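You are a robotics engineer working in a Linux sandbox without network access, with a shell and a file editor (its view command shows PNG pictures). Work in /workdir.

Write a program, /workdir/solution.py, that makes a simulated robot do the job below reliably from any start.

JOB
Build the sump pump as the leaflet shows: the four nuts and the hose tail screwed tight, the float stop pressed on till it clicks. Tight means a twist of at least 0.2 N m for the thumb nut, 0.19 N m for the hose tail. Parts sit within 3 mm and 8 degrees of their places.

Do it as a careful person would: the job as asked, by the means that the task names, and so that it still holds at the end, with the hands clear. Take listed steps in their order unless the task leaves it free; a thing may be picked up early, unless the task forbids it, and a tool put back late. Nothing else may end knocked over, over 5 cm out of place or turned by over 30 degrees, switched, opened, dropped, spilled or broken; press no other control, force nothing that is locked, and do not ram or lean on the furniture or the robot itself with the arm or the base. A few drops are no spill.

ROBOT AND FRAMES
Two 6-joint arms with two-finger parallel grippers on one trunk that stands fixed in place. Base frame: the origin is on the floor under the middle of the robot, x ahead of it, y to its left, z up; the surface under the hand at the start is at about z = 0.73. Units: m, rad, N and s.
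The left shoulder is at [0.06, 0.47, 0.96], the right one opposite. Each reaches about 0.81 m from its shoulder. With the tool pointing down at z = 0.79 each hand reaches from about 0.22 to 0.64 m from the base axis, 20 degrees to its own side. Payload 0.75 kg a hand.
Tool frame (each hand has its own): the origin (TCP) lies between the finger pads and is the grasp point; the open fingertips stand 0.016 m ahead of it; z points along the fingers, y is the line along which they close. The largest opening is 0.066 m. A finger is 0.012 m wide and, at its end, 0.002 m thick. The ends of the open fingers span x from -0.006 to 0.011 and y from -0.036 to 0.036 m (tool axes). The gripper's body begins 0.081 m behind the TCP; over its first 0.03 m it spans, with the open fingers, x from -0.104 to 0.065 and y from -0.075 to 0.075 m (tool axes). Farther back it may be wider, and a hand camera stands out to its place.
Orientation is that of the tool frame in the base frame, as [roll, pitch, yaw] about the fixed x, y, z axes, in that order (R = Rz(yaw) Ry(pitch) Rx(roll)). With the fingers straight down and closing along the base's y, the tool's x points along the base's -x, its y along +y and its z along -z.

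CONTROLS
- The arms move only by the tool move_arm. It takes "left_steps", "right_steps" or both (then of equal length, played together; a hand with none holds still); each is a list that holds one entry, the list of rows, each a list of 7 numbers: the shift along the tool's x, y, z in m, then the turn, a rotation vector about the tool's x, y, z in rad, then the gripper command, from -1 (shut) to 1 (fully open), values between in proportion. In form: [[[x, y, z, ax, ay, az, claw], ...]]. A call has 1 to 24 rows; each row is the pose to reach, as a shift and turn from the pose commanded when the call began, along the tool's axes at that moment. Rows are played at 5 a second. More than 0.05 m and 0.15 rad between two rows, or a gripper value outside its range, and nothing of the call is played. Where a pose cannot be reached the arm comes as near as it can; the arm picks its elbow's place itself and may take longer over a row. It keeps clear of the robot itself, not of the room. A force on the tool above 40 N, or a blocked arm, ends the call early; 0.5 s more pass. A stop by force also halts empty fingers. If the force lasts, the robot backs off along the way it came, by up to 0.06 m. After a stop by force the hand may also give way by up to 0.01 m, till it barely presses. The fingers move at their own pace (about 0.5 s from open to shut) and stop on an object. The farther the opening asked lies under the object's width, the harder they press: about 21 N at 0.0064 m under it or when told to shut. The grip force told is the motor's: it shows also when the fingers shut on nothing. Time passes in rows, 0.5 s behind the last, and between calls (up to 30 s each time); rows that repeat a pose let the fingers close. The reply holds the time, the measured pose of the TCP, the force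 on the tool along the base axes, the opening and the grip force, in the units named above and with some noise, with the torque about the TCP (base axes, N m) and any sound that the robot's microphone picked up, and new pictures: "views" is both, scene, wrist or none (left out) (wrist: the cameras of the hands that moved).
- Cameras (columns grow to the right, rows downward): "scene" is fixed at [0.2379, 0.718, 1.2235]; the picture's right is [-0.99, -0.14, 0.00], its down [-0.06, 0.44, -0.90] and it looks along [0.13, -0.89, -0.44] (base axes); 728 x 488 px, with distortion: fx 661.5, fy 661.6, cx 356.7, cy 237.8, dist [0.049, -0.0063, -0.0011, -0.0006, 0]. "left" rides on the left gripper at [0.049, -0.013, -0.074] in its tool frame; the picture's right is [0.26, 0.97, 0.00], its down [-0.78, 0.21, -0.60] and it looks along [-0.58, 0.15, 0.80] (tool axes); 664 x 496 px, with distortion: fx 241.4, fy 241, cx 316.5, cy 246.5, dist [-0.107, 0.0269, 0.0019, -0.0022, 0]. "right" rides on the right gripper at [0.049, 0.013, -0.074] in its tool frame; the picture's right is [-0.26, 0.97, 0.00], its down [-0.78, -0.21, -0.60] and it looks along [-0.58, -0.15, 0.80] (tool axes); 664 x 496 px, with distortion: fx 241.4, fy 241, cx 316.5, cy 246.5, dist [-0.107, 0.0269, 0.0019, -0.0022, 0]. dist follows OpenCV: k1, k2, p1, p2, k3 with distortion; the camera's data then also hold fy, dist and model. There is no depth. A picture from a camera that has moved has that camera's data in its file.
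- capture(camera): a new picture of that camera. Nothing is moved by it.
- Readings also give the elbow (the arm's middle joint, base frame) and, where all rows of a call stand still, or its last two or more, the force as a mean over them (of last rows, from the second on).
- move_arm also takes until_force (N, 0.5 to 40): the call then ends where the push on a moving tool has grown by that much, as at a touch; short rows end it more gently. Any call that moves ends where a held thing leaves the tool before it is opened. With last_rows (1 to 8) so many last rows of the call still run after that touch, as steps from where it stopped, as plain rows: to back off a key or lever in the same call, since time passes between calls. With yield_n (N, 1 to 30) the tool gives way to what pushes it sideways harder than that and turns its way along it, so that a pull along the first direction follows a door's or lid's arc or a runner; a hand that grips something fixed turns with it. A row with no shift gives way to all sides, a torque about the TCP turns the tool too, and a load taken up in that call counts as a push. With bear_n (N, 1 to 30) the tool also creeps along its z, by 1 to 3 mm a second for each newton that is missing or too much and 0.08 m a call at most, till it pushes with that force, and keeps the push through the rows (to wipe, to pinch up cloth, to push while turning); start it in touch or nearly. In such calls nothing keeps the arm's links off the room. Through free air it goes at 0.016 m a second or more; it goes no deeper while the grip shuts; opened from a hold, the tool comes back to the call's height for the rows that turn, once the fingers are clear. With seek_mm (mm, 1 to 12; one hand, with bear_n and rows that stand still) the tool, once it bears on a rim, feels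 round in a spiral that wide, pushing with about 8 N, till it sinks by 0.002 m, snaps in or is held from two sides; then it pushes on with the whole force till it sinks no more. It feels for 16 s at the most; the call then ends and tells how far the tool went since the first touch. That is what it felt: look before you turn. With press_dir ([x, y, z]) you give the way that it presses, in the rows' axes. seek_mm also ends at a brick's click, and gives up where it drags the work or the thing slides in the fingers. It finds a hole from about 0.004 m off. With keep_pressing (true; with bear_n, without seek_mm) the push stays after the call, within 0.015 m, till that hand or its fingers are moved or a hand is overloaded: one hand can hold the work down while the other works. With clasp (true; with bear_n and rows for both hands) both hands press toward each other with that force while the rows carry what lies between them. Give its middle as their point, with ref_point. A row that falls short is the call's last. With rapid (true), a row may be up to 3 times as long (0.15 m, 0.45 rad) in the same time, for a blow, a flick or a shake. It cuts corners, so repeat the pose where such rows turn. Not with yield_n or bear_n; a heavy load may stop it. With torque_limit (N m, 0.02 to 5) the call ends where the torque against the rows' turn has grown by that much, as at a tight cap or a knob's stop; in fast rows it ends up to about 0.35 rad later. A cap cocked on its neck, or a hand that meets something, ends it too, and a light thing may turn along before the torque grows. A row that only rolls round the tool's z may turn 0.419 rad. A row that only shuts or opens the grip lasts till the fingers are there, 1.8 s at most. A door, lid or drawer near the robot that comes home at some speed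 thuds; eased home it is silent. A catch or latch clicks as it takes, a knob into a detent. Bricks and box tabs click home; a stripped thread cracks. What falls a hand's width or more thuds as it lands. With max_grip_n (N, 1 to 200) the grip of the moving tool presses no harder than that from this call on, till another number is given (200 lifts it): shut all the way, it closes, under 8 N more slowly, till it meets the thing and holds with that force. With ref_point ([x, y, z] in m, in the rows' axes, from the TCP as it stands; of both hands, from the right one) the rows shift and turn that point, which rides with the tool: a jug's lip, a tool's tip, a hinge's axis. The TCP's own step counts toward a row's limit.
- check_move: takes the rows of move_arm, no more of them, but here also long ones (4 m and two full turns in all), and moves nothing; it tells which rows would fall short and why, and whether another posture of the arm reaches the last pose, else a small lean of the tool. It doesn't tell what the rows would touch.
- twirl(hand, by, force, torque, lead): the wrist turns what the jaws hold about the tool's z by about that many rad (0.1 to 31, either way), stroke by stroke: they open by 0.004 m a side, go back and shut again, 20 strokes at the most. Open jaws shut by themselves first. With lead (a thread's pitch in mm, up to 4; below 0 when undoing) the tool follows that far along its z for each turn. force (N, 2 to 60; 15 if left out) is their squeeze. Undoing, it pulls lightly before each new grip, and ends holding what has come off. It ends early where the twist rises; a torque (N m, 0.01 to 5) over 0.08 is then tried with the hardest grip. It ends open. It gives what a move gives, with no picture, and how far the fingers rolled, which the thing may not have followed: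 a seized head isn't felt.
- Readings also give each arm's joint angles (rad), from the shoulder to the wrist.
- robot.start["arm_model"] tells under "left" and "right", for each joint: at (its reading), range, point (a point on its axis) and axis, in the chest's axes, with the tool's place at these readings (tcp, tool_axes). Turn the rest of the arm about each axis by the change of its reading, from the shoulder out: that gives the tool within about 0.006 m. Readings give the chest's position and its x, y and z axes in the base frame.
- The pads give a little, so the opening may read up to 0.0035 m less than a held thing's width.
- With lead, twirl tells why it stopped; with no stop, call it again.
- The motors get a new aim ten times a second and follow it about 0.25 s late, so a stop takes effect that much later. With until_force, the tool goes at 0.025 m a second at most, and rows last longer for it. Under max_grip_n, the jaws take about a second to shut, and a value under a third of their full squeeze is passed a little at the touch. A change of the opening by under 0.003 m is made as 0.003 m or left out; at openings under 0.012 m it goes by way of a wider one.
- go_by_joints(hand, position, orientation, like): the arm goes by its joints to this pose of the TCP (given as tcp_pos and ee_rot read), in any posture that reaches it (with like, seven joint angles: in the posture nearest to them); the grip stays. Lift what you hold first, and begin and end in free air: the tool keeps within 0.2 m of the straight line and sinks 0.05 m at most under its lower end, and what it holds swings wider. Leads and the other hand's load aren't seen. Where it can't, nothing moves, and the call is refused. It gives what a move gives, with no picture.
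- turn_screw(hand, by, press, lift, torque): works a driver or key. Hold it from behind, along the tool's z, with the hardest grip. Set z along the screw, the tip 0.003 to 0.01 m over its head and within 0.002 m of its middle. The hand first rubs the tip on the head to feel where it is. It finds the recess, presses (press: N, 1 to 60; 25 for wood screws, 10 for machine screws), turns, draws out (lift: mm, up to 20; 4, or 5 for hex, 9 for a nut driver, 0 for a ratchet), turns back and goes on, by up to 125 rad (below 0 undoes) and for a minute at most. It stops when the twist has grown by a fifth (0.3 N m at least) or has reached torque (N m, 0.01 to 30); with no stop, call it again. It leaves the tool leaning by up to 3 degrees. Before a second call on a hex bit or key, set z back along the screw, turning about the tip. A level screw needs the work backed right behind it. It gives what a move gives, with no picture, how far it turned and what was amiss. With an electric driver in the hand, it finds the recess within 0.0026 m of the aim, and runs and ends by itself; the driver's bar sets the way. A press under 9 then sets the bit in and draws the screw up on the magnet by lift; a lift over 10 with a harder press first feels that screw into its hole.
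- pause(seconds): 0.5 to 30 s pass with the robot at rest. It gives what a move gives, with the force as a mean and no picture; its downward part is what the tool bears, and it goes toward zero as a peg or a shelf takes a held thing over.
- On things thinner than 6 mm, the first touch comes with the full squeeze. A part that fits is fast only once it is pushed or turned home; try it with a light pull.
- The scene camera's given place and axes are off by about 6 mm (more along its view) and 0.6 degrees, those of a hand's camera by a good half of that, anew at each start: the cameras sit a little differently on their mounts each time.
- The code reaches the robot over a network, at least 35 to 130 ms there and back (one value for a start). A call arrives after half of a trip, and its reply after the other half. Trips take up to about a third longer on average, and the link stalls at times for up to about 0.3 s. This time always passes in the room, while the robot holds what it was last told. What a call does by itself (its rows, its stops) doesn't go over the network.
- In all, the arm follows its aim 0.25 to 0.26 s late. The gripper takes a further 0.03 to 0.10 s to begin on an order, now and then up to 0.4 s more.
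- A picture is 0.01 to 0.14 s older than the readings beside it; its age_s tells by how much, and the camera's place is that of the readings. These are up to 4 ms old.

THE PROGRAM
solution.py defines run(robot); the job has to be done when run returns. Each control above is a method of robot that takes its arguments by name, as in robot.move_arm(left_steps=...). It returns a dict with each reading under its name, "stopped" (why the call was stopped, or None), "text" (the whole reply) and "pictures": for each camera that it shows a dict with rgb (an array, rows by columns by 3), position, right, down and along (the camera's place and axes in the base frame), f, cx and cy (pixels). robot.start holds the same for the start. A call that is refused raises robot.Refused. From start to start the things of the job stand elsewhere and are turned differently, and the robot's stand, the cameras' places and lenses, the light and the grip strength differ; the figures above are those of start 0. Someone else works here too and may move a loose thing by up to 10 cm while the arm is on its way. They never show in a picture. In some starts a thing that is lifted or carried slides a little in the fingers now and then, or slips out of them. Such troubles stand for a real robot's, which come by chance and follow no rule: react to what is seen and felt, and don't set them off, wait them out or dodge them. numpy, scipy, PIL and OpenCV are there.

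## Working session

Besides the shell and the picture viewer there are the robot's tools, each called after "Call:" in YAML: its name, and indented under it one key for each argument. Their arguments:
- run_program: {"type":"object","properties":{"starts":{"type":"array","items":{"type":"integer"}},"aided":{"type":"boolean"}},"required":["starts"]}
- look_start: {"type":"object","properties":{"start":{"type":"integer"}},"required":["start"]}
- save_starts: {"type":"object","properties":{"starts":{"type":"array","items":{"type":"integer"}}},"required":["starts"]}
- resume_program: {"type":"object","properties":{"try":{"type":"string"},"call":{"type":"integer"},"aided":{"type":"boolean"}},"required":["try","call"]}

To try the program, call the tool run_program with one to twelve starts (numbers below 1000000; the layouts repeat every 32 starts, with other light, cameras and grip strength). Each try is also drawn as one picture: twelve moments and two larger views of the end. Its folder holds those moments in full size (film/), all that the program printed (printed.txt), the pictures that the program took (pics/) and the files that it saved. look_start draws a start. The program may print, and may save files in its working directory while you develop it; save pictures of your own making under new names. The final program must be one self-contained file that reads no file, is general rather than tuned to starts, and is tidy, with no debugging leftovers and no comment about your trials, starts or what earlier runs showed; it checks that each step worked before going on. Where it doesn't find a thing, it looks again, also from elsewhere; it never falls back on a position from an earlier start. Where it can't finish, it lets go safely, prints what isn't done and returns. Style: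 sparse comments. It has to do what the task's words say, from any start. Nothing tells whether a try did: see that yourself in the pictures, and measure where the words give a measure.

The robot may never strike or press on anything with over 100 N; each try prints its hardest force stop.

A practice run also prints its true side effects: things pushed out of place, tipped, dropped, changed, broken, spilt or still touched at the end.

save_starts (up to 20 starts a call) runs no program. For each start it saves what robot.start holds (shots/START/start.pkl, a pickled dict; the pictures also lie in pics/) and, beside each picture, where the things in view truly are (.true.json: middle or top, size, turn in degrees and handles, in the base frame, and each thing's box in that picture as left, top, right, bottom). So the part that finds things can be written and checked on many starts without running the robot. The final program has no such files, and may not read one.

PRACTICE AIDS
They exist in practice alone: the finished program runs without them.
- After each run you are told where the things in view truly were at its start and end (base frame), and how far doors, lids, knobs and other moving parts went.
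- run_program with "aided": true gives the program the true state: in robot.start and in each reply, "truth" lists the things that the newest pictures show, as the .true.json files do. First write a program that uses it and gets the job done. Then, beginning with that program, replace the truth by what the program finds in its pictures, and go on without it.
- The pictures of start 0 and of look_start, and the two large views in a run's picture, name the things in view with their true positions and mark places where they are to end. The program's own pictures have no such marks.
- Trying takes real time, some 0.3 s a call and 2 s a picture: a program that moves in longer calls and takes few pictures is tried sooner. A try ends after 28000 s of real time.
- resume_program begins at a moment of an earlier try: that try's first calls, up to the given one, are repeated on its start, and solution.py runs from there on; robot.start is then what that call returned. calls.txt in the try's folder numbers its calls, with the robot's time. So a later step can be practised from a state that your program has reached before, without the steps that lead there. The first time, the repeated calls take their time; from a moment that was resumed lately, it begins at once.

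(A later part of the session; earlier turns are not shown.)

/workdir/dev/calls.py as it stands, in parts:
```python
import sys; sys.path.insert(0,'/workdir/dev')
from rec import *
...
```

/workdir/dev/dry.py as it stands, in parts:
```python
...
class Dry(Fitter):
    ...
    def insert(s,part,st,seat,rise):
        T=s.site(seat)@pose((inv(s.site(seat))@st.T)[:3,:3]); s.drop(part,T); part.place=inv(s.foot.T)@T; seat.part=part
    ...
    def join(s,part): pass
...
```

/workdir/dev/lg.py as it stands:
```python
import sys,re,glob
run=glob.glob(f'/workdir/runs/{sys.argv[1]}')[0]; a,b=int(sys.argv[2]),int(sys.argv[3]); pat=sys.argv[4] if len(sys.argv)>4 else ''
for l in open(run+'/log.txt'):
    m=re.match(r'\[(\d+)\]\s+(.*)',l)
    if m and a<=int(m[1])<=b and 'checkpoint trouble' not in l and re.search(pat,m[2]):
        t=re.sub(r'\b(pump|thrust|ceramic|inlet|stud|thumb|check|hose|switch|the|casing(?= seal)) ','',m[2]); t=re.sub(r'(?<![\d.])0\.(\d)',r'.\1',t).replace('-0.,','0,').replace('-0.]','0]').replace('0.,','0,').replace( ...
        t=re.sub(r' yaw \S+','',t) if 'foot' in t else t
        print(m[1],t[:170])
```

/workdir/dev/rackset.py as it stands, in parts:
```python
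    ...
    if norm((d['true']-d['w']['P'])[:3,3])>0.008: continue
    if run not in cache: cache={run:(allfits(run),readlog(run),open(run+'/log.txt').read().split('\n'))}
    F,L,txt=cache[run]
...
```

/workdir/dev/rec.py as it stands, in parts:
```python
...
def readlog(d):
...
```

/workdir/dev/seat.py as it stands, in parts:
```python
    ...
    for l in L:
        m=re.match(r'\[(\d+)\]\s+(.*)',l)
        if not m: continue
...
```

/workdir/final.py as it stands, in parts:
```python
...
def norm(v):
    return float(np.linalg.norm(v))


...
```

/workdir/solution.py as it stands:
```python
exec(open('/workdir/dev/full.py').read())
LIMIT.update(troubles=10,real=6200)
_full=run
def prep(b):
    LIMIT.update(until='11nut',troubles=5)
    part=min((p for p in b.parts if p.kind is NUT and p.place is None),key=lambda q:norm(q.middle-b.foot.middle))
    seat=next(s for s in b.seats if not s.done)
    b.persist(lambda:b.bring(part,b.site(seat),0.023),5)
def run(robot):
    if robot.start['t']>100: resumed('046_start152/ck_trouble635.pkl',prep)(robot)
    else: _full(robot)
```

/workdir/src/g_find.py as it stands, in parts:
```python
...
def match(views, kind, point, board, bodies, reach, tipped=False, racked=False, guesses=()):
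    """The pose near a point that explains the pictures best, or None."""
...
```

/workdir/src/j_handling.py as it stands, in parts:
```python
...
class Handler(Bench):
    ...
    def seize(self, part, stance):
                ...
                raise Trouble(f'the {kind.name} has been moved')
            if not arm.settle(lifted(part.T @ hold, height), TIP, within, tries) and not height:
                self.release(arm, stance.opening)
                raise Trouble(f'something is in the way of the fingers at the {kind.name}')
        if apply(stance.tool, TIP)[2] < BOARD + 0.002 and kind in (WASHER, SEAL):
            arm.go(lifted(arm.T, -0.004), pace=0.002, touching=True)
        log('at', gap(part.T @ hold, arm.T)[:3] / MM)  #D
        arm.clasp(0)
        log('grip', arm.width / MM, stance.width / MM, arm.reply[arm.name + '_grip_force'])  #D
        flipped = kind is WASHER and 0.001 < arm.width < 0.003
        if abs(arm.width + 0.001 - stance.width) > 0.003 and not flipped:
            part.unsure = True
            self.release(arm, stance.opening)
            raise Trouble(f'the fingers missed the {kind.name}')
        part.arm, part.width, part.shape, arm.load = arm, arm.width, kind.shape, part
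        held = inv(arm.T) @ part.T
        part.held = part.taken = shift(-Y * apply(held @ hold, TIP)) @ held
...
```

```bash
cd /workdir; export OMP_NUM_THREADS=1 OPENBLAS_NUM_THREADS=1; python3 dev/lg.py 047_start191 120 200 | cut -c1-170 | head -60
```

```text
127 see foot .77 464 col .99 [0,.1,.8] [.1,-.4,.1] e 2.6,-2.6,.7 tilt .4/0
127 checkpoint near call 127 t 229.30 real 322 cpu 37
127 PLAN shaft 1.6 direct take right .2 at [641.9,-34.9,742.] grasp 48 lean 48 w 8 put right .2 at [464.5,-116.8,758.3] grasp 48 lean 48 w 8
129 see shaft .67 82 col .99 [1.2,-.5,1.5] [-.3,-.6,0.] e 5.4,-5.5,1.5 tilt 1.0/0
132 see shaft .62 111 col .99 [-.4,.1,-.5] [-.2,-.6,0.] e 4.7,-5.8,1.0 tilt 1.6/0
134 at [.4,.2,-.1]
135 grip 6.60 8.00 22.60
137 see shaft .59 81 col .99 [-.8,-1.2,-.1] [-1.3,1.2,0.] e 4.1,-5.4,.6 tilt 1.6/2
137 PLAN shaft .3 direct take - put right .3 at [464.5,-116.8,758.3] grasp 49 lean 50 w 7
140 see shaft .73 81 col .99 [-1.1,-.1,-.1] [0,.9,0] e 3.0,-2.8,1.4 tilt .8/2
140 see foot .72 521 col .99 [1.8,2.2,2.9] [.4,-.8,-.3] e 4.2,-4.6,2.8 tilt .9/0
143 see shaft .72 79 col .99 [-1.6,.3,-.2] [.3,1.6,0.] e 3.0,-3.1,-.0 tilt 1.0/3
143 see foot .69 518 col 1.00 [-.1,-.2,-1.2] [0,-.1,.1] e 4.1,-4.5,1.6 tilt .9/0
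146 start [-1.1,.4,16.8] [-.1,-.1,.1]
147 lower 13.85 [-.8,.2,16.] [.8,1.2,1.2]
148 lower 10.85 [-.1,-1.2,12.5] [-1.7,-.9,4.0]
149 lower 7.85 [.1,-.7,12.4] [-1.4,-2.1,6.1]
150 wiggle 1.40 [1.5,-.2,12.7] [-2.6,-3.7,1.3]
151 lower 9.67 [1.3,3.2,12.6] [-3.7,-4.1,3.3]
152 lower 6.67 [1.3,3.5,12.4] [.7,.9,6.4]
153 wiggle 2.70 [-2.7,-1.5,12.] [-3.3,-4.3,1.8]
154 lower 9.04 [-2.7,2.1,12.3] [-4.1,-3.9,4.4]
155 lower 6.04 [-1.2,3.8,12.5] [-.8,2.1,6.3]
156 see shaft .74 77 col .99 [2.4,0,.6] [-.1,-2.2,0] e 3.6,-4.3,.3 tilt 3.7/5
156 left 8.64 [1.2,3.8,13.1] [.8,-2.9,.4]
156 TROUBLE shaft does not go in
157 PLAN shaft .4 direct take - put right .4 at [466.,-118.9,759.2] grasp 50 lean 49 w 7
160 see shaft .73 81 col .99 [.3,0,-.2] [.1,-.1,0] e 3.0,-3.0,.7 tilt 1.5/1
160 see foot .75 636 col .99 [-2.9,-1.6,2.5] [.2,.1,-.1] e 3.2,-2.0,2.5 tilt .2/0
164 see shaft .76 80 col .98 [-.4,.1,0.] [.1,.4,0.] e 3.4,-2.5,1.2 tilt .8/2
164 see foot .71 658 col .99 [0,.1,0.] [0,0,.1] e 3.2,-2.1,2.5 tilt .3/0
167 start [-.6,-.9,17.2] [-.1,.3,-.1]
168 lower 14.25 [.3,-.7,14.7] [-2.4,-1.6,.7]
169 lower 11.25 [0,-1.1,12.5] [-2.8,-1.2,.9]
170 lower 8.25 [-.2,-1.2,12.2] [-2.9,-3.4,4.2]
171 lower 5.70 [.2,-2.8,12.2] [-3.6,-2.4,4.8]
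172 wiggle 1.40 [-2.,.4,8.6] [.4,.3,.0]
173 lower 5.70 [-1.3,-.3,5.9] [-2.4,-1.3,.6]
174 lower .89 [-.6,-.8,2.1] [-3.4,-1.6,.7]
175 lower -4.11 [0,-.3,-.9] [.9,-.5,4.8]
176 lower -5.00 [1.,-.1,-.9] [.6,-.2,6.2]
177 see shaft .77 58 col .99 [-.6,.6,-.1] [.5,.4,0.] e 3.8,-2.7,1.0 tilt .3/1
177 left -5.51 [.4,.5,-1.] [.6,-.1,-.4]
182 see foot .74 642 col .99 [.1,-.1,-.4] [0,0,0.] e 3.1,-2.1,2.2 tilt .2/0
182 see shaft .84 67 col .99 [.1,-.4,0.] [-.3,-1.1,0] e 3.5,-3.4,1.7 tilt 1.2/0
182 CHECK shaft True [.1,-.4,0.] [-.3,-1.1,0]
182 checkpoint 00shaft call 182 t 316.10 real 425 cpu 41
187 inspect screen .72
187 found screen .72 [366.7,13.9,751.1] .63 True e 4.7,-3.1,1.1 tilt .6/0
187 PLAN screen .0 direct take right .0 at [366.8,14.,742.6] grasp 0 lean 1 w 58 put right .0 at [465.1,-115.9,756.2] grasp 0 lean 0 w 58
191 see screen .73 217 col .89 [1.1,-1.4,-1.7] [-.3,.4,0.] e 6.5,-2.7,-.6 tilt .6/0
195 see screen .69 307 col .80 [.3,-.2,-.4] [-.1,-.5,0] e 6.7,-2.7,-1.0 tilt .9/0
199 at [.8,.3,0.]
200 grip 57.00 57.80 23.20
```

```bash
cd /workdir; export OMP_NUM_THREADS=1 OPENBLAS_NUM_THREADS=1; cat > dev/tw.py <<'E'
import sys,re,glob,numpy as np
sys.path.insert(0,'/workdir/dev')
from rec import *
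for run in sorted(sum((glob.glob(f'/workdir/runs/{a}_start*') for a in sys.argv[1:]),[])):
    try: L=readlog(run)
    except Exception: continue
    S=[];W=None
    for l in open(run+'/log.txt'):
        m=re.match(r'\[(\d+)\]\s+(.*)',l)
        if not m: continue
        t=m[2].split()
        if t[0]=='WRENCH': W=t[1:]; S=[]
        if t[0]=='stroke': S.append((int(m[1]),float(t[2]),float(t[3]),float(t[-1])))
        if t[0]=='TIGHT' and S:
            S=np.array(S); g=[L[int(c)][2][W[0]+'_grip_force'] for c in S[-5:,0]]
            print(run[-12:],t[2],W[0][0],'lean',W[1][:4],'rng',int(float(W[3])-float(W[2])),'n',len(S),'free %.2f'%np.median(S[:8,1]),'last',' '.join('%.2f'%v for v in S[-6:,1]).replace('0.','.'),'w %.1f'%np.median(S[-5:,2]),'g %.0f'%np.median(g),'turned %.0f'%S[-1,3],'left',t[-1])
            S=[]
E
python3 dev/tw.py 047 | grep nut
```

```text
047_start113 nut r lean 0.00 rng 64 n 44 free 0.06 last .15 .14 .17 .14 .15 .15 w 25.1 g 22 turned 42 left 1.10
047_start113 nut r lean 0.00 rng 68 n 51 free 0.04 last .11 .14 .12 .13 .15 .15 w 24.8 g 22 turned 47 left 1.07
047_start113 nut r lean 0.00 rng 64 n 41 free 0.06 last .08 .26 .22 .26 .20 .21 w 24.8 g 22 turned 41 left 1.28
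047_start113 nut r lean 0.00 rng 60 n 50 free 0.07 last .09 .17 .18 .21 .16 .17 w 24.8 g 22 turned 45 left 0.94
047_start161 nut r lean 0.00 rng 64 n 43 free 0.06 last .07 .24 .21 .19 .24 .24 w 25.0 g 24 turned 42 left 0.84
047_start161 nut r lean 0.00 rng 64 n 41 free 0.05 last .08 .16 .24 .23 .23 .27 w 24.8 g 24 turned 41 left 0.74
047_start161 nut l lean 7.42 rng 80 n 53 free 0.08 last .12 .15 .12 .18 .19 .17 w 25.4 g 24 turned 48 left 0.68
047_start161 nut r lean 9.89 rng 164 n 69 free 0.08 last .15 .14 .15 .11 .15 .20 w 25.7 g 24 turned 57 left 1.13
047_start162 nut r lean 0.00 rng 64 n 41 free 0.06 last .06 .16 .27 .25 .22 .24 w 24.8 g 33 turned 41 left 0.44
047_start162 nut r lean 0.00 rng 64 n 41 free 0.04 last .04 .15 .16 .33 .32 .29 w 24.4 g 33 turned 41 left 0.96
047_start162 nut r lean 0.00 rng 60 n 44 free 0.06 last .06 .15 .24 .22 .39 .28 w 24.8 g 33 turned 41 left 0.85
047_start162 nut r lean 9.82 rng 164 n 39 free 0.11 last .13 .20 .24 .24 .24 .26 w 25.5 g 33 turned 41 left 1.11
047_start164 nut r lean 9.69 rng 80 n 41 free 0.07 last .11 .26 .21 .18 .26 .21 w 25.3 g 33 turned 40 left 0.79
047_start164 nut l lean 0.00 rng 64 n 42 free 0.06 last .11 .29 .32 .28 .28 .26 w 24.6 g 33 turned 41 left 1.25
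047_start164 nut l lean 0.00 rng 64 n 42 free 0.06 last .11 .29 .32 .31 .36 .36 w 24.6 g 33 turned 41 left 1.05
047_start164 nut r lean 10.9 rng 164 n 38 free 0.07 last .09 .19 .27 .31 .31 .26 w 25.3 g 33 turned 40 left 0.88
047_start165 nut r lean 0.00 rng 60 n 44 free 0.07 last .09 .37 .28 .32 .33 .31 w 24.9 g 33 turned 41 left 0.80
047_start165 nut r lean 0.00 rng 64 n 41 free 0.04 last .09 .26 .32 .26 .33 .34 w 24.9 g 33 turned 41 left 0.86
047_start165 nut r lean 0.00 rng 64 n 40 free 0.06 last .06 .24 .32 .37 .26 .32 w 24.4 g 33 turned 40 left 0.58
047_start165 nut r lean 9.90 rng 164 n 38 free 0.10 last .07 .23 .25 .27 .26 .29 w 25.3 g 33 turned 40 left 1.29
047_start172 nut r lean 9.94 rng 80 n 50 free 0.06 last .16 .20 .20 .09 .19 .19 w 25.2 g 26 turned 45 left 0.82
047_start172 nut l lean 0.00 rng 64 n 64 free 0.06 last .14 .15 .18 .17 .17 .20 w 25.0 g 26 turned 55 left 1.16
047_start172 nut l lean 20.0 rng 80 n 56 free 0.12 last .16 .18 .20 .10 .25 .22 w 25.2 g 26 turned 50 left 1.06
047_start172 nut r lean 10.8 rng 164 n 43 free 0.09 last .17 .19 .20 .23 .20 .20 w 25.7 g 26 turned 43 left 0.88
047_start174 nut r lean 0.00 rng 64 n 42 free 0.07 last .15 .21 .23 .24 .30 .23 w 24.8 g 25 turned 41 left 1.02
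047_start174 nut r lean 0.00 rng 64 n 42 free 0.06 last .11 .21 .29 .21 .31 .23 w 24.8 g 25 turned 40 left 0.63
047_start174 nut r lean 0.00 rng 60 n 45 free 0.07 last .15 .22 .17 .21 .20 .36 w 25.1 g 25 turned 41 left 1.71
047_start174 nut r lean 9.92 rng 164 n 38 free 0.10 last .08 .22 .24 .22 .22 .20 w 25.4 g 25 turned 40 left 1.49
047_start175 nut r lean 0.00 rng 60 n 44 free 0.06 last .06 .15 .30 .29 .27 .24 w 24.5 g 33 turned 41 left 0.82
047_start175 nut r lean 0.00 rng 64 n 41 free 0.06 last .09 .30 .21 .21 .27 .27 w 24.5 g 33 turned 41 left 0.59
047_start175 nut r lean 0.00 rng 64 n 42 free 0.04 last .12 .22 .13 .21 .15 .17 w 24.5 g 33 turned 41 left 0.87
047_start175 nut r lean 9.90 rng 164 n 39 free 0.08 last .14 .18 .26 .25 .21 .23 w 25.2 g 33 turned 41 left 0.67
047_start183 nut r lean 0.00 rng 60 n 53 free 0.07 last .15 .17 .13 .17 .19 .15 w 24.4 g 27 turned 45 left 1.31
047_start183 nut r lean 0.00 rng 68 n 44 free 0.06 last .12 .13 .16 .17 .15 .18 w 24.8 g 27 turned 43 left 1.22
047_start183 nut r lean 0.00 rng 60 n 44 free 0.06 last .11 .18 .26 .23 .23 .25 w 24.6 g 27 turned 41 left 0.62
047_start183 nut r lean 0.00 rng 64 n 43 free 0.08 last .11 .24 .24 .27 .30 .29 w 24.8 g 27 turned 42 left 1.13
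047_start191 nut r lean 0.00 rng 64 n 42 free 0.03 last .07 .13 .27 .27 .22 .22 w 24.6 g 23 turned 41 left 1.17
047_start191 nut r lean 0.00 rng 60 n 43 free 0.04 last .06 .14 .17 .20 .15 .20 w 24.6 g 23 turned 40 left 1.44
047_start191 nut r lean 5.13 rng 20 n 142 free 0.08 last .23 .15 .20 .36 .26 .23 w 25.0 g 23 turned 49 left 0.54
047_start191 nut r lean 9.88 rng 164 n 57 free 0.10 last .14 .18 .23 .25 .19 .24 w 25.8 g 23 turned 52 left 1.27
```

```bash
cd /workdir; ls dev old; grep -il "break\|undo" dev/*.py old/* 2>/dev/null; grep -l -i "undo\|BREAK" runs/*/log.txt runs/*/printed.txt 2>/dev/null | head -20; ls runs | sed 's/_start.*//' | uniq -c | tr '\n' ' '
```

```text
dev:
__pycache__
base0.py
bias.py
build.py
calls.py
cam.py
closeups.py
collect1.py
collect2.py
collect3.py
crop.py
data.py
det.py
det2.py
dry.py
ed.py
errfit.py
far.py
finger_geo.py
fits.py
foot_g.pkl
foot_geo.py
full.py
geo.py
hidden.py
hooks.py
ident.py
lg.py
lib.py
mont.py
moves.py
offline.py
picks.py
picks2.py
plan1.py
plan2.py
plot.py
put1.py
rackset.py
rec.py
replay.py
sagfit.py
seat.py
seed0.py
sum.py
thread1.py
tw.py
wset.py
xarm.py

old:
src_a
dev/collect1.py
dev/collect2.py
dev/collect3.py
dev/geo.py
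dev/hidden.py
dev/hooks.py
dev/put1.py
dev/rec.py
dev/thread1.py
runs/042_start45/log.txt
      1 002       1 004       1 005       1 006       1 007       4 008       1 009       1 010       1 011       1 012       1 013       2 014       1 015       1 016       1 017       1 018       1 019       1 020       1 021       1 022       1 023       1 024       1 025       1 026       1 027       1 028       1 029       1 030       1 031       1 032       1 033       1 034       1 035       1 036      12 037       4 038       1 039      12 040      12 041       1 042      12 043      12 044      12 045      12 046      12 047 
```

```bash
cd /workdir; cat dev/thread1.py; grep -i -B3 -A25 "undo\|BREAK" runs/042_start45/log.txt | cut -c1-140 | head -90; cat runs/042_start45/solution.py
```

```text
exec(open('/workdir/dev/full.py').read())
def yaw(b,seat):
    r=_ROBOT[0].capture(camera='scene'); c=[t for t in r['truth'] if t['name']==seat.kind.name]
    c=[t for t in c if norm((b.site(seat)[:3,3]-t['centre'])[:2])<0.03]
    return (c[0]['yaw'],c[0]['centre'][2]) if c else None
def raw(arm,rolls,w,**o):
    base=arm.command
    try: arm.send([base@pose(rot(Z*a)) for a in rolls],[w]*len(rolls),**o); return False
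    except Trouble as e: return True
def stand(b,seat):
    arm,lean,low,high=b.wrench(seat); mid=(low+high)/2; op=WRENCH[seat.kind][0]+0.007
    log('WRENCH',seat.kind.name,arm.name,low/DEG,high/DEG)
    b.visit(arm,lifted(b.grip_pose(seat,arm,lean,mid),0.03),op); b.aim(arm,seat,True)
    arm.settle(lifted(b.grip_pose(seat,arm,lean,mid),0.012),within=0.001,tries=2); b.aim(arm,seat,False)
    tool=b.grip_pose(seat,arm,lean,mid); arm.settle(tool,within=0.0006)
    return arm,tool,op
def test(b,seat):
    arm,tool,op=stand(b,seat); q=solve(arm.shoulder,tool)
    def rep(tag): log(tag,'roll',(arm.q[5]-q[5])/DEG,'M',-arm.moment@arm.T[:3,2],'off',gap(tool,arm.T)[:3]/MM,'F',arm.reply[arm.name+'_wrist_force'],'yaw',yaw(b,seat))
    def regrip(a):
        arm.clasp(op)
        if not arm.synced: arm.sync()
        arm.settle(tool@pose(rot(Z*a)),within=0.0006,pace=0.02); arm.clasp(0)
    rep('start'); regrip(0.4)
    for k in range(12): raw(arm,[-0.06],0); rep('undo')
    for k in range(15): raw(arm,[0.06],0); rep('redo')
    for lim in (0.1,0.15,0.2,0.25,0.3):
        regrip(-0.4); hit=raw(arm,np.arange(1,9)*0.1,0,torque_limit=lim); rep(f'slow {lim} {hit}')
    arm.clasp(op); rep('opened')
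    for lim in (0.1,0.15,0.2):
        regrip(0.4); raw(arm,-np.arange(1,9)*0.1,0); rep('undone')
        for k in range(2):
            regrip(-0.4); hit=raw(arm,[0.4,0.8],0,torque_limit=lim); rep(f'fast {lim} {hit}')
    arm.clasp(op); arm.rise(0.04)
def run(robot):
    def f():
        b=restore(robot,'/workdir/runs/041_start45/ck_16tail.pkl')
        for a in b.arms: a.robot=_ROBOT[0]
        for k in (16,13,11): 
            try: test(b,b.seats[k])
            except Trouble as e: log('TROUBLE',e)
    guarded(f)
[1031]   see pump foot 0.73 593 col 0.73 [0.1,-0.3,0.] [-0.,-0.,-0.] | err 1.2,1.6,0.7 tilt 0.2/0 yaw 94/94.0
[1031]   see pump casing 0.75 32 col 0.85 [-0.,0.1,0.] [-0.,-0.,0.] | err 1.4,2.0,-0.3 tilt 0.2/0 yaw 94/94.0
[1035] start roll -0.05 M 0.00 off [0.2,-0.,-0.5] F [1.7, 1.9, -1.0] yaw None
[1040] undo roll 20.70 M -0.23 off [0.2,0.3,-0.5] F [1.0, 0.7, -1.5] yaw (83.0, 0.828)
[1042] undo roll 17.25 M -0.25 off [0.8,0.4,-0.3] F [1.1, 2.0, -0.1] yaw (83.0, 0.828)
[1044] undo roll 13.82 M -0.31 off [1.2,0.4,-0.3] F [1.9, 2.1, 0.6] yaw (83.0, 0.828)
[1046] undo roll 10.41 M -0.26 off [1.1,0.3,-0.5] F [0.8, 0.8, 0.6] yaw (83.0, 0.828)
[1048] undo roll 6.76 M -0.26 off [1.1,0.3,-0.5] F [2.1, 1.9, 0.0] yaw (83.0, 0.828)
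[1050] undo roll 3.12 M -0.23 off [1.2,0.2,-0.5] F [1.2, 1.8, -0.1] yaw None
[1052] undo roll -0.08 M -0.27 off [0.9,0.3,-0.6] F [2.1, 2.0, -0.1] yaw None
[1054] undo roll -3.12 M -0.31 off [1.3,0.3,-0.6] F [0.5, 2.0, 0.2] yaw None
[1056] undo roll -6.74 M -0.29 off [1.4,0.3,-0.7] F [-0.2, 1.2, -0.4] yaw None
[1058] undo roll -10.12 M -0.24 off [1.4,0.4,-0.9] F [1.3, 0.7, 0.2] yaw None
[1060] undo roll -13.58 M -0.32 off [1.8,0.3,-1.] F [4.1, 2.1, 0.7] yaw None
[1062] undo roll -16.93 M -0.34 off [2.5,-0.,-0.7] F [3.7, 3.4, -0.4] yaw None
[1064] redo roll -15.37 M 0.22 off [2.2,0.1,-1.] F [0.8, -1.5, -0.2] yaw None
[1066] redo roll -12.19 M 0.27 off [1.8,0.2,-1.2] F [1.1, 0.9, -1.3] yaw None
[1068] redo roll -9.00 M 0.30 off [1.4,0.4,-1.2] F [2.9, 2.9, -0.3] yaw None
[1070] redo roll -5.10 M 0.23 off [0.9,0.5,-1.4] F [-1.6, -1.6, -3.3] yaw None
[1072] redo roll -1.93 M 0.30 off [1.2,0.4,-1.4] F [-1.7, -0.2, 0.3] yaw None
[1074] redo roll 1.42 M 0.28 off [1.7,0.5,-1.6] F [-1.1, -1.8, -0.3] yaw None
[1076] redo roll 4.76 M 0.35 off [2.5,0.5,-1.7] F [-0.7, -2.6, 0.4] yaw (83.0, 0.828)
[1078] redo roll 8.54 M 0.12 off [3.2,0.7,-1.7] F [-1.6, -3.1, -2.1] yaw (83.0, 0.828)
[1080] redo roll 11.87 M 0.23 off [3.7,0.9,-1.5] F [0.7, -2.7, -0.1] yaw (83.0, 0.828)
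[1082] redo roll 15.48 M 0.29 off [4.2,1.2,-1.6] F [0.6, -2.5, -0.2] yaw (83.0, 0.828)
[1084] redo roll 18.77 M 0.21 off [4.8,1.6,-1.4] F [-0.2, -1.6, 1.0] yaw (83.0, 0.828)
[1086] redo roll 22.27 M 0.23 off [5.2,2.1,-1.5] F [-3.3, -5.2, -0.9] yaw (83.0, 0.828)
[1088] redo roll 25.92 M 0.24 off [5.7,2.6,-1.4] F [-3.0, -6.1, 0.0] yaw (83.0, 0.828)
[1090] redo roll 29.05 M 0.41 off [6.,3.1,-1.3] F [-3.0, -5.2, -1.0] yaw (82.0, 0.828)
[1092] redo roll 32.25 M 0.42 off [5.8,3.3,-1.4] F [-3.2, -5.9, 0.6] yaw (79.0, 0.828)
[1098]    !! right stopped in row 2 (right hand): the torque grew by the amount asked; the commanded pose is now the measured one
[1099] slow 0.1 True roll -21.20 M -0.25 off [1.3,0.,-1.4] F [-0.8, -0.4, 0.0] yaw (79.0, 0.828)
[1104]    !! right stopped in row 3 (right hand): the torque grew by the amount asked; the commanded pose is now the measured one
[1105] slow 0.15 True roll -20.97 M -0.23 off [0.3,0.3,0.7] F [-0.9, -0.3, -0.2] yaw (79.0, 0.828)
[1112]    !! right stopped in row 3 (right hand): the torque grew by the amount asked; the commanded pose is now the measured one
[1113] slow 0.2 True roll -20.01 M -0.23 off [-0.4,0.7,1.7] F [-1.1, -1.7, -0.9] yaw (79.0, 0.828)
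[1120] slow 0.25 False roll 21.38 M 0.29 off [-1.3,-0.5,-2.1] F [2.0, 2.0, -0.5] yaw (79.0, 0.828)
[1127] slow 0.3 False roll 22.20 M 0.19 off [4.7,1.4,-1.4] F [-4.1, -6.4, 1.0] yaw (79.0, 0.828)
[1129] opened roll 22.74 M 0.02 off [2.1,-0.8,-1.7] F [0.6, 0.4, -0.8] yaw (79.0, 0.828)
[1136] undone roll -21.92 M -0.29 off [-2.3,1.2,-1.2] F [-2.6, -1.1, 2.8] yaw (79.0, 0.828)
[1143] fast 0.1 False roll 22.10 M 0.19 off [-1.4,-0.5,-2.3] F [-1.9, -0.3, 0.7] yaw (79.0, 0.828)
[1147]    !! right stopped in row 2 (right hand): the torque grew by the amount asked; the commanded pose is now the measured one
[1148] fast 0.1 True roll -20.68 M -0.21 off [0.2,0.6,0.6] F [-0.1, -0.1, -0.3] yaw (79.0, 0.828)
[1156] undone roll -21.79 M -0.27 off [-2.,1.1,-1.1] F [-2.4, -0.7, 0.8] yaw (79.0, 0.828)
[1162]    !! right stopped in row 2 (right hand): the torque grew by the amount asked; the commanded pose is now the measured one
[1163] fast 0.15 True roll -18.70 M -0.25 off [0.6,0.2,0.] F [0.3, -0.1, 0.3] yaw (79.0, 0.828)
[1169]    !! right stopped in row 2 (right hand): the torque grew by the amount asked; the commanded pose is now the measured one
[1170] fast 0.15 True roll -17.93 M -0.23 off [2.9,-0.4,0.] F [1.6, 0.9, 4.1] yaw None
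[1178] undone roll -22.49 M -0.21 off [-0.5,0.8,0.1] F [2.0, 3.0, 3.8] yaw (79.0, 0.828)
[1182]    !! right stopped in row 2 (right hand): the torque grew by the amount asked; the commanded pose is now the measured one
[1183] fast 0.2 True roll -4.57 M -0.31 off [0.6,0.4,0.3] F [0.8, 0.4, 2.2] yaw None
[1190]    !! right stopped in row 2 (right hand): the torque grew by the amount asked; the commanded pose is now the measured one
[1191] fast 0.2 True roll -16.73 M -0.28 off [2.5,-0.2,-0.4] F [0.8, 0.1, 0.5] yaw None
[1193] WRENCH thumb nut right -48.13 20.05
[1196]   see pump foot 0.62 505 col 0.83 [-0.9,-0.2,0.2] [0.2,-0.,-0.1] | err 1.5,0.7,0.2 tilt 0.2/0 yaw 94/94.0
[1199]   see pump foot 0.60 496 col 0.79 [0.2,-0.1,0.1] [-0.1,-0.,0.] | err 1.5,1.0,0.3 tilt 0.2/0 yaw 94/94.0
[1202] start roll 0.06 M 0.00 off [0.1,0.3,1.] F [-0.6, -1.2, -1.0] yaw (-173.0, 0.811)
[1208] undo roll 20.83 M -0.25 off [-0.3,-0.1,0.2] F [0.0, -0.2, 0.7] yaw (-173.0, 0.811)
[1210] undo roll 17.11 M -0.25 off [-0.3,-0.1,0.2] F [1.1, 0.5, 1.0] yaw (-172.0, 0.811)
[1212] undo roll 13.91 M -0.13 off [-0.3,-0.1,-0.] F [0.5, 1.0, 0.8] yaw (-172.0, 0.811)
[1214] undo roll 10.18 M -0.19 off [-0.,0.1,-0.] F [0.1, 0.5, 0.1] yaw (-172.0, 0.811)
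[1216] undo roll 6.89 M -0.26 off [0.7,-0.1,-0.2] F [-0.4, -0.4, 0.2] yaw (-171.0, 0.811)
[1218] undo roll 3.49 M -0.31 off [1.2,0.1,-0.2] F [-1.1, -1.2, -0.9] yaw (-171.0, 0.811)
[1220] undo roll 0.20 M -0.28 off [1.4,-0.1,-0.2] F [-0.1, -1.0, 0.3] yaw (-168.0, 0.811)
[1222] undo roll -3.29 M -0.27 off [1.3,-0.1,-0.2] F [0.5, -1.1, -0.5] yaw (-164.0, 0.811)
[1224] undo roll -6.91 M -0.16 off [1.3,-0.1,-0.2] F [0.6, -0.1, -0.7] yaw (-161.0, 0.811)
[1226] undo roll -10.52 M -0.18 off [1.1,-0.1,-0.3] F [-0.7, -0.6, -0.9] yaw (-157.0, 0.811)
[1228] undo roll -14.11 M -0.13 off [1.3,-0.2,-0.1] F [-0.1, -0.3, 1.1] yaw (-154.0, 0.811)
[1230] undo roll -17.32 M -0.11 off [1.3,-0.2,-0.1] F [0.1, 1.4, -0.4] yaw (-150.0, 0.811)
[1232] redo roll -15.56 M 0.13 off [1.4,-0.1,-0.2] F [0.4, -0.7, -0.5] yaw (-152.0, 0.811)
[1234] redo roll -11.97 M 0.21 off [1.3,-0.2,-0.3] F [-1.2, -0.1, 0.2] yaw (-155.0, 0.811)
[1236] redo roll -8.39 M 0.21 off [1.3,-0.1,-0.2] F [-0.8, -0.5, 0.5] yaw (-158.0, 0.811)
[1238] redo roll -5.31 M 0.22 off [1.3,-0.1,-0.2] F [-0.5, 0.1, -0.5] yaw (-160.0, 0.811)
[1240] redo roll -1.90 M 0.28 off [1.3,-0.1,-0.2] F [0.5, 0.3, 0.6] yaw (-163.0, 0.811)
[1242] redo roll 1.43 M 0.30 off [1.1,-0.,-0.5] F [-0.8, 0.2, 0.8] yaw (-165.0, 0.811)
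[1244] redo roll 4.94 M 0.33 off [1.,-0.,-0.5] F [0.2, 0.5, 0.8] yaw (-167.0, 0.811)
[1246] redo roll 8.37 M 0.29 off [0.9,0.1,-0.6] F [-0.2, 0.4, 0.1] yaw (-168.0, 0.811)
[1248] redo roll 11.79 M 0.21 off [0.4,-0.1,-0.6] F [0.5, -0.6, 0.4] yaw (-169.0, 0.811)
[1250] redo roll 15.28 M 0.23 off [-0.2,-0.3,-0.7] F [1.0, -0.1, 0.1] yaw (-169.0, 0.811)
[1252] redo roll 19.40 M 0.16 off [0.6,-0.2,-0.5] F [-1.1, -0.5, 0.3] yaw (-169.0, 0.811)
[1254] redo roll 22.23 M 0.21 off [0.5,-0.2,-0.4] F [-0.4, -0.4, 0.4] yaw (-169.0, 0.811)
[1256] redo roll 25.75 M 0.33 off [0.8,-0.2,-0.4] F [-3.3, -1.7, 1.3] yaw (-170.0, 0.811)
[1258] redo roll 28.94 M 0.34 off [1.1,0.1,-0.4] F [-2.0, -0.7, 2.5] yaw (-171.0, 0.811)
[1260] redo roll 32.42 M 0.33 off [1.7,0.5,-0.3] F [-2.5, -1.6, 0.1] yaw (-171.0, 0.811)
[1265]    !! right stopped in row 3 (right hand): the torque grew by the amount asked; the commanded pose is now the measured one
[1266] slow 0.1 True roll -19.79 M -0.28 off [0.4,-0.1,-0.1] F [-0.9, -0.4, -0.3] yaw (-171.0, 0.811)
[1273]    !! right stopped in row 3 (right hand): the torque grew by the amount asked; the commanded pose is now the measured one
[1274] slow 0.15 True roll -19.21 M -0.27 off [0.5,-0.,-0.5] F [-1.0, 0.3, 1.5] yaw (-171.0, 0.811)
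[1281]    !! right stopped in row 3 (right hand): the torque grew by the amount asked; the commanded pose is now the measured one
[1282] slow 0.2 True roll -17.18 M -0.19 off [-1.4,0.7,-0.7] F [1.7, 0.5, 1.0] yaw (-171.0, 0.811)
exec(open('/workdir/dev/thread1.py').read())
```

```bash
cd /workdir; export OMP_NUM_THREADS=1 OPENBLAS_NUM_THREADS=1; python3 - <<'E'
import sys; sys.path.insert(0,'/workdir/dev')
from rec import *
L=readlog('/workdir/runs/047_start113')
for c in range(len(L)-1,0,-1):
    t=L[c][2].get('truth')
    if t:
        for x in t:
            if 'nut' in x['name'] or 'tail' in x['name']: print(c,x)
        break
print(L[800][2]['text'])
E
cat runs/047_start113/printed.txt | head
```

```text
1320 {'name': 'thumb nut', 'centre': [0.359, -0.146, 0.811], 'size': [0.026, 0.026, 0.014], 'yaw': 143.0, 'tilt': 0, 'foot_top_z': [0.804, 0.818]}
1320 {'name': 'thumb nut', 'centre': [0.451, -0.163, 0.811], 'size': [0.026, 0.026, 0.014], 'yaw': 71.0, 'tilt': 0, 'foot_top_z': [0.804, 0.818]}
t: 1247.8
left_tcp_pos: [0.3247, 0.4667, 0.9873]
left_ee_rot: [-3.098, 0.03, 3.123]
left_wrist_force: [0.3, 0.2, -0.4]
left_mean force: [0.17, 0.02, 0.23]
left_moment: [0.02, -0.02, -0.01]
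left_grip_width: 0.0238
left_grip_force: 0.1
left_joint angles: [-0.021, -0.297, 0.0, 2.128, 0.047, 1.283, -0.056]
left_elbow: [0.0291, 0.469, 1.2641]
right_tcp_pos: [0.453, -0.1658, 0.8251]
right_ee_rot: [3.14, -0.014, 2.407]
right_wrist_force: [2.2, 0.3, -0.1]
right_mean force: [1.16, 0.73, 0.15]
right_moment: [-0.18, 0.06, -0.09]
right_grip_width: 0.0248
right_grip_force: 22.3
right_joint angles: [0.653, 0.656, 0.0, 1.388, 0.016, 1.1, 1.381]
right_elbow: [0.2431, -0.3299, 1.161]
right joints allow a turn about the tool's z of: [1.571, -4.363]
chest position: [-0.0002, -0.0002, 0.9599]
chest axes: [[1.0, 0.0, -0.0001], [0.0, 1.0, 0.0], [0.0001, 0.0, 1.0]]
The pump is built.
```

```bash
cd /workdir; export OMP_NUM_THREADS=1 OPENBLAS_NUM_THREADS=1; cat > dev/tw2.py <<'E'
import sys,re,glob,numpy as np
sys.path.insert(0,'/workdir/dev')
from rec import *
for run in sorted(sum((glob.glob(f'/workdir/runs/{a}_start*') for a in sys.argv[1:]),[])):
    try: L=readlog(run)
    except Exception: continue
    S=[];W=None
    def tr(c,name): return [t for t in L[c][2].get('truth') or [] if t['name']==name]
    for l in open(run+'/log.txt'):
        m=re.match(r'\[(\d+)\]\s+(.*)',l)
        if not m: continue
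        t=m[2].split()
        if t[0]=='WRENCH': W=t[1:]; S=[]; c0=int(m[1])
        if t[0]=='stroke': S.append((int(m[1]),float(t[2]),float(t[3]),float(t[-1])))
        if t[0]=='TIGHT' and S and t[2]=='nut':
            S=np.array(S); c1=int(m[1]); p=np.array(L[int(S[-1,0])][2][W[0]+'_tcp_pos'])
            Y=[];F=None
            for c in range(c0,c1+1):
                if L[c][0]!='capture': continue
                n=[x for x in tr(c,'thumb nut') if np.linalg.norm(np.array(x['centre'][:2])-p[:2])<0.025]
                f=tr(c,'pump foot'); F=f[0]['yaw'] if f else F
                if n: Y.append((n[0]['yaw'],n[0]['centre'][2]))
            g=L[int(S[-1,0])][2][W[0]+'_grip_force']
            if Y: print(run[-12:],W[0][0],'lean',W[1][:4],'n',len(S),'last %.2f max %.2f'%(np.mean(S[-4:,1]),S[:,1].max()),'g %.0f'%g,'z0',Y[0][1],'diff %.0f'%((Y[0][0]-Y[-1][0])%360),'relfoot %.0f'%((Y[-1][0]-F)%360),[y[0] for y in Y])
            S=[]
E
python3 dev/tw2.py 047 044 | sed 's/\.0,/,/g'
```

```text
044_start102 r lean 0.00 n 46 last 0.14 max 0.17 g 24 z0 0.817 diff 10 relfoot 354 [-87, -87, -87, -69, -51, 26, -97.0]
044_start102 r lean 10.9 n 30 last 0.21 max 0.24 g 22 z0 0.817 diff 356 relfoot 173 [79, 79, 79, 63, 162, 83.0]
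044_start103 r lean 0.00 n 44 last 0.29 max 0.32 g 33 z0 0.817 diff 66 relfoot 97 [72, 72, 72, 90, 114, -164, 6.0]
044_start103 r lean 0.00 n 41 last 0.29 max 0.30 g 33 z0 0.817 diff 28 relfoot 209 [146, 146, 146, 108, 72, 147, 118.0]
044_start105 r lean 0.00 n 43 last 0.30 max 0.34 g 33 z0 0.817 diff 6 relfoot 231 [146, 146, 146, 167, -166, -90, 140.0]
044_start105 r lean 0.00 n 41 last 0.23 max 0.28 g 32 z0 0.817 diff 17 relfoot 146 [73, 73, 73, 46, 23, 108, 56.0]
044_start112 l lean 10.8 n 35 last 0.19 max 0.22 g 25 z0 0.817 diff 13 relfoot 347 [69, 69, 69, 54, 154, 56.0]
044_start112 r lean 0.00 n 44 last 0.23 max 0.26 g 25 z0 0.817 diff 53 relfoot 74 [-164, -164, -164, -148, -132, -58, 143.0]
044_start115 r lean 0.00 n 41 last 0.23 max 0.25 g 33 z0 0.817 diff 8 relfoot 356 [101, 101, 101, 74, 50, 138, 93.0]
044_start115 r lean 0.00 n 43 last 0.34 max 0.37 g 33 z0 0.817 diff 74 relfoot 252 [63, 63, 63, 94, 56, 108, -11.0]
044_start117 r lean 0.00 n 43 last 0.32 max 0.34 g 27 z0 0.817 diff 6 relfoot 292 [-156, -156, -156, -130, -111, -30, -162.0]
044_start117 r lean 0.00 n 41 last 0.27 max 0.28 g 27 z0 0.817 diff 16 relfoot 5 [-72, -72, -72, -98, -129, -43, -88.0]
044_start117 r lean 0.00 n 44 last 0.26 max 0.27 g 27 z0 0.817 diff 70 relfoot 48 [24, 24, 24, 29, 42, 108, -46.0]
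044_start118 r lean 0.00 n 41 last 0.28 max 0.41 g 33 z0 0.817 diff 11 relfoot 311 [-129, -129, -129, -157, 179, -85, -140.0]
044_start118 r lean 0.00 n 44 last 0.38 max 0.41 g 33 z0 0.817 diff 59 relfoot 111 [79, 79, 79, 41, 77, 161, 20.0]
044_start121 r lean 0.00 n 42 last 0.25 max 0.27 g 30 z0 0.817 diff 60 relfoot 49 [18, 18, 18, -5, -31, 57, -42.0]
044_start121 r lean 0.00 n 42 last 0.22 max 0.24 g 30 z0 0.817 diff 5 relfoot 209 [123, 123, 123, 133, 143, -150, 118.0]
044_start122 r lean 7.41 n 56 last 0.14 max 0.20 g 27 z0 0.817 diff 18 relfoot 211 [135, 135, 135, -79, 70, 121, 119, 117.0]
044_start122 l lean 9.56 n 34 last 0.21 max 0.26 g 28 z0 0.817 diff 358 relfoot 246 [150, 150, 150, -70, 63, 152.0]
/044_start96 r lean 0.00 n 43 last 0.30 max 0.31 g 24 z0 0.817 diff 1 relfoot 202 [113, 113, 113, 137, 158, -122, 112.0]
/044_start96 r lean 0.00 n 42 last 0.22 max 0.24 g 24 z0 0.817 diff 4 relfoot 33 [-53, -53, -53, -85, -120, -38, -57.0]
/044_start99 r lean 0.00 n 41 last 0.17 max 0.32 g 33 z0 0.817 diff 25 relfoot 175 [-162, -162, -162, 158, 121, -161, 173.0]
/044_start99 r lean 0.00 n 41 last 0.30 max 0.36 g 33 z0 0.817 diff 22 relfoot 17 [37, 37, 37, 3, -33, 51, 15.0]
047_start113 r lean 0.00 n 44 last 0.15 max 0.20 g 22 z0 0.817 diff 15 relfoot 214 [-51, -51, -51, -80, -111, -26, -66.0]
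047_start113 r lean 0.00 n 51 last 0.14 max 0.17 g 22 z0 0.817 diff 52 relfoot 351 [123, 123, 123, 46, -30, 83, 71, 71.0]
047_start113 r lean 0.00 n 41 last 0.22 max 0.26 g 22 z0 0.817 diff 4 relfoot 64 [148, 148, 148, 123, 91, 180, 144.0]
047_start161 l lean 7.42 n 53 last 0.17 max 0.35 g 23 z0 0.817 diff 14 relfoot 42 [-36, -36, -36, -39, 113, -47, -49, -50.0]
047_start161 r lean 9.89 n 69 last 0.15 max 0.21 g 24 z0 0.817 diff 2 relfoot 33 [-56, -56, -56, -108, -115, -53, -55, -57, -58.0]
047_start162 r lean 0.00 n 44 last 0.28 max 0.39 g 33 z0 0.817 diff 70 relfoot 205 [170, 170, 170, -174, -161, -78, 100.0]
047_start162 r lean 9.82 n 39 last 0.24 max 0.26 g 33 z0 0.817 diff 18 relfoot 51 [-36, -36, -36, -88, -88, -53, -54.0]
047_start164 r lean 9.69 n 41 last 0.21 max 0.26 g 33 z0 0.817 diff 24 relfoot 255 [-168, -168, -168, 165, -64, -146, 168.0]
047_start164 l lean 0.00 n 42 last 0.29 max 0.32 g 33 z0 0.817 diff 65 relfoot 359 [-23, -23, -23, -50, -83, -7, -88.0]
047_start164 l lean 0.00 n 42 last 0.34 max 0.36 g 33 z0 0.817 diff 12 relfoot 3 [-72, -72, -72, -90, -110, -7, -84.0]
047_start165 r lean 0.00 n 44 last 0.31 max 0.37 g 33 z0 0.817 diff 27 relfoot 258 [-166, -166, -166, -142, -119, -40, 167.0]
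047_start165 r lean 0.00 n 41 last 0.31 max 0.34 g 33 z0 0.817 diff 10 relfoot 350 [-91, -91, -91, -113, -138, -47, -101.0]
047_start165 r lean 0.00 n 40 last 0.32 max 0.37 g 32 z0 0.817 diff 14 relfoot 318 [-119, -119, -119, -156, 161, -118, -133.0]
047_start172 r lean 9.94 n 50 last 0.17 max 0.20 g 26 z0 0.817 diff 356 relfoot 278 [179, 179, 179, 163, -61, -133, -177, -177.0]
047_start172 r lean 10.8 n 43 last 0.21 max 0.24 g 26 z0 0.817 diff 357 relfoot 140 [42, 42, 42, -21, -24, 50, 45.0]
047_start174 r lean 0.00 n 42 last 0.25 max 0.30 g 25 z0 0.817 diff 13 relfoot 94 [18, 18, 18, 0, -20, 74, 5.0]
047_start174 r lean 9.92 n 38 last 0.22 max 0.24 g 25 z0 0.817 diff 358 relfoot 75 [-17, -17, -17, -74, -77, -14, -15.0]
047_start175 r lean 0.00 n 44 last 0.28 max 0.30 g 33 z0 0.817 diff 64 relfoot 225 [-153, 143.0]
047_start175 r lean 0.00 n 41 last 0.24 max 0.30 g 33 z0 0.817 diff 0 relfoot 188 [106, 106, 106, 79, 54, 141, 106.0]
047_start175 r lean 0.00 n 42 last 0.17 max 0.26 g 33 z0 0.817 diff 23 relfoot 328 [-91, -91, -91, -130, -173, -104, -114.0]
047_start183 r lean 0.00 n 53 last 0.16 max 0.22 g 27 z0 0.817 diff 1 relfoot 194 [-153, -153, -153, -155, -156, -95, -154, -154.0]
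047_start183 r lean 0.00 n 43 last 0.28 max 0.30 g 27 z0 0.817 diff 19 relfoot 69 [98, 98, 98, 80, 59, 158, 79.0]
047_start191 r lean 5.13 n 142 last 0.26 max 0.36 g 23 z0 0.817 diff 13 relfoot 166 [75, 75, 75, -137, 13, 166, -39, 114, -90, 62, -142, 7, 158, 70, 62.0]
047_start191 r lean 9.88 n 57 last 0.23 max 0.28 g 23 z0 0.817 diff 19 relfoot 212 [127, 127, 127, 62, 60, 113, 110, 108.0]
```

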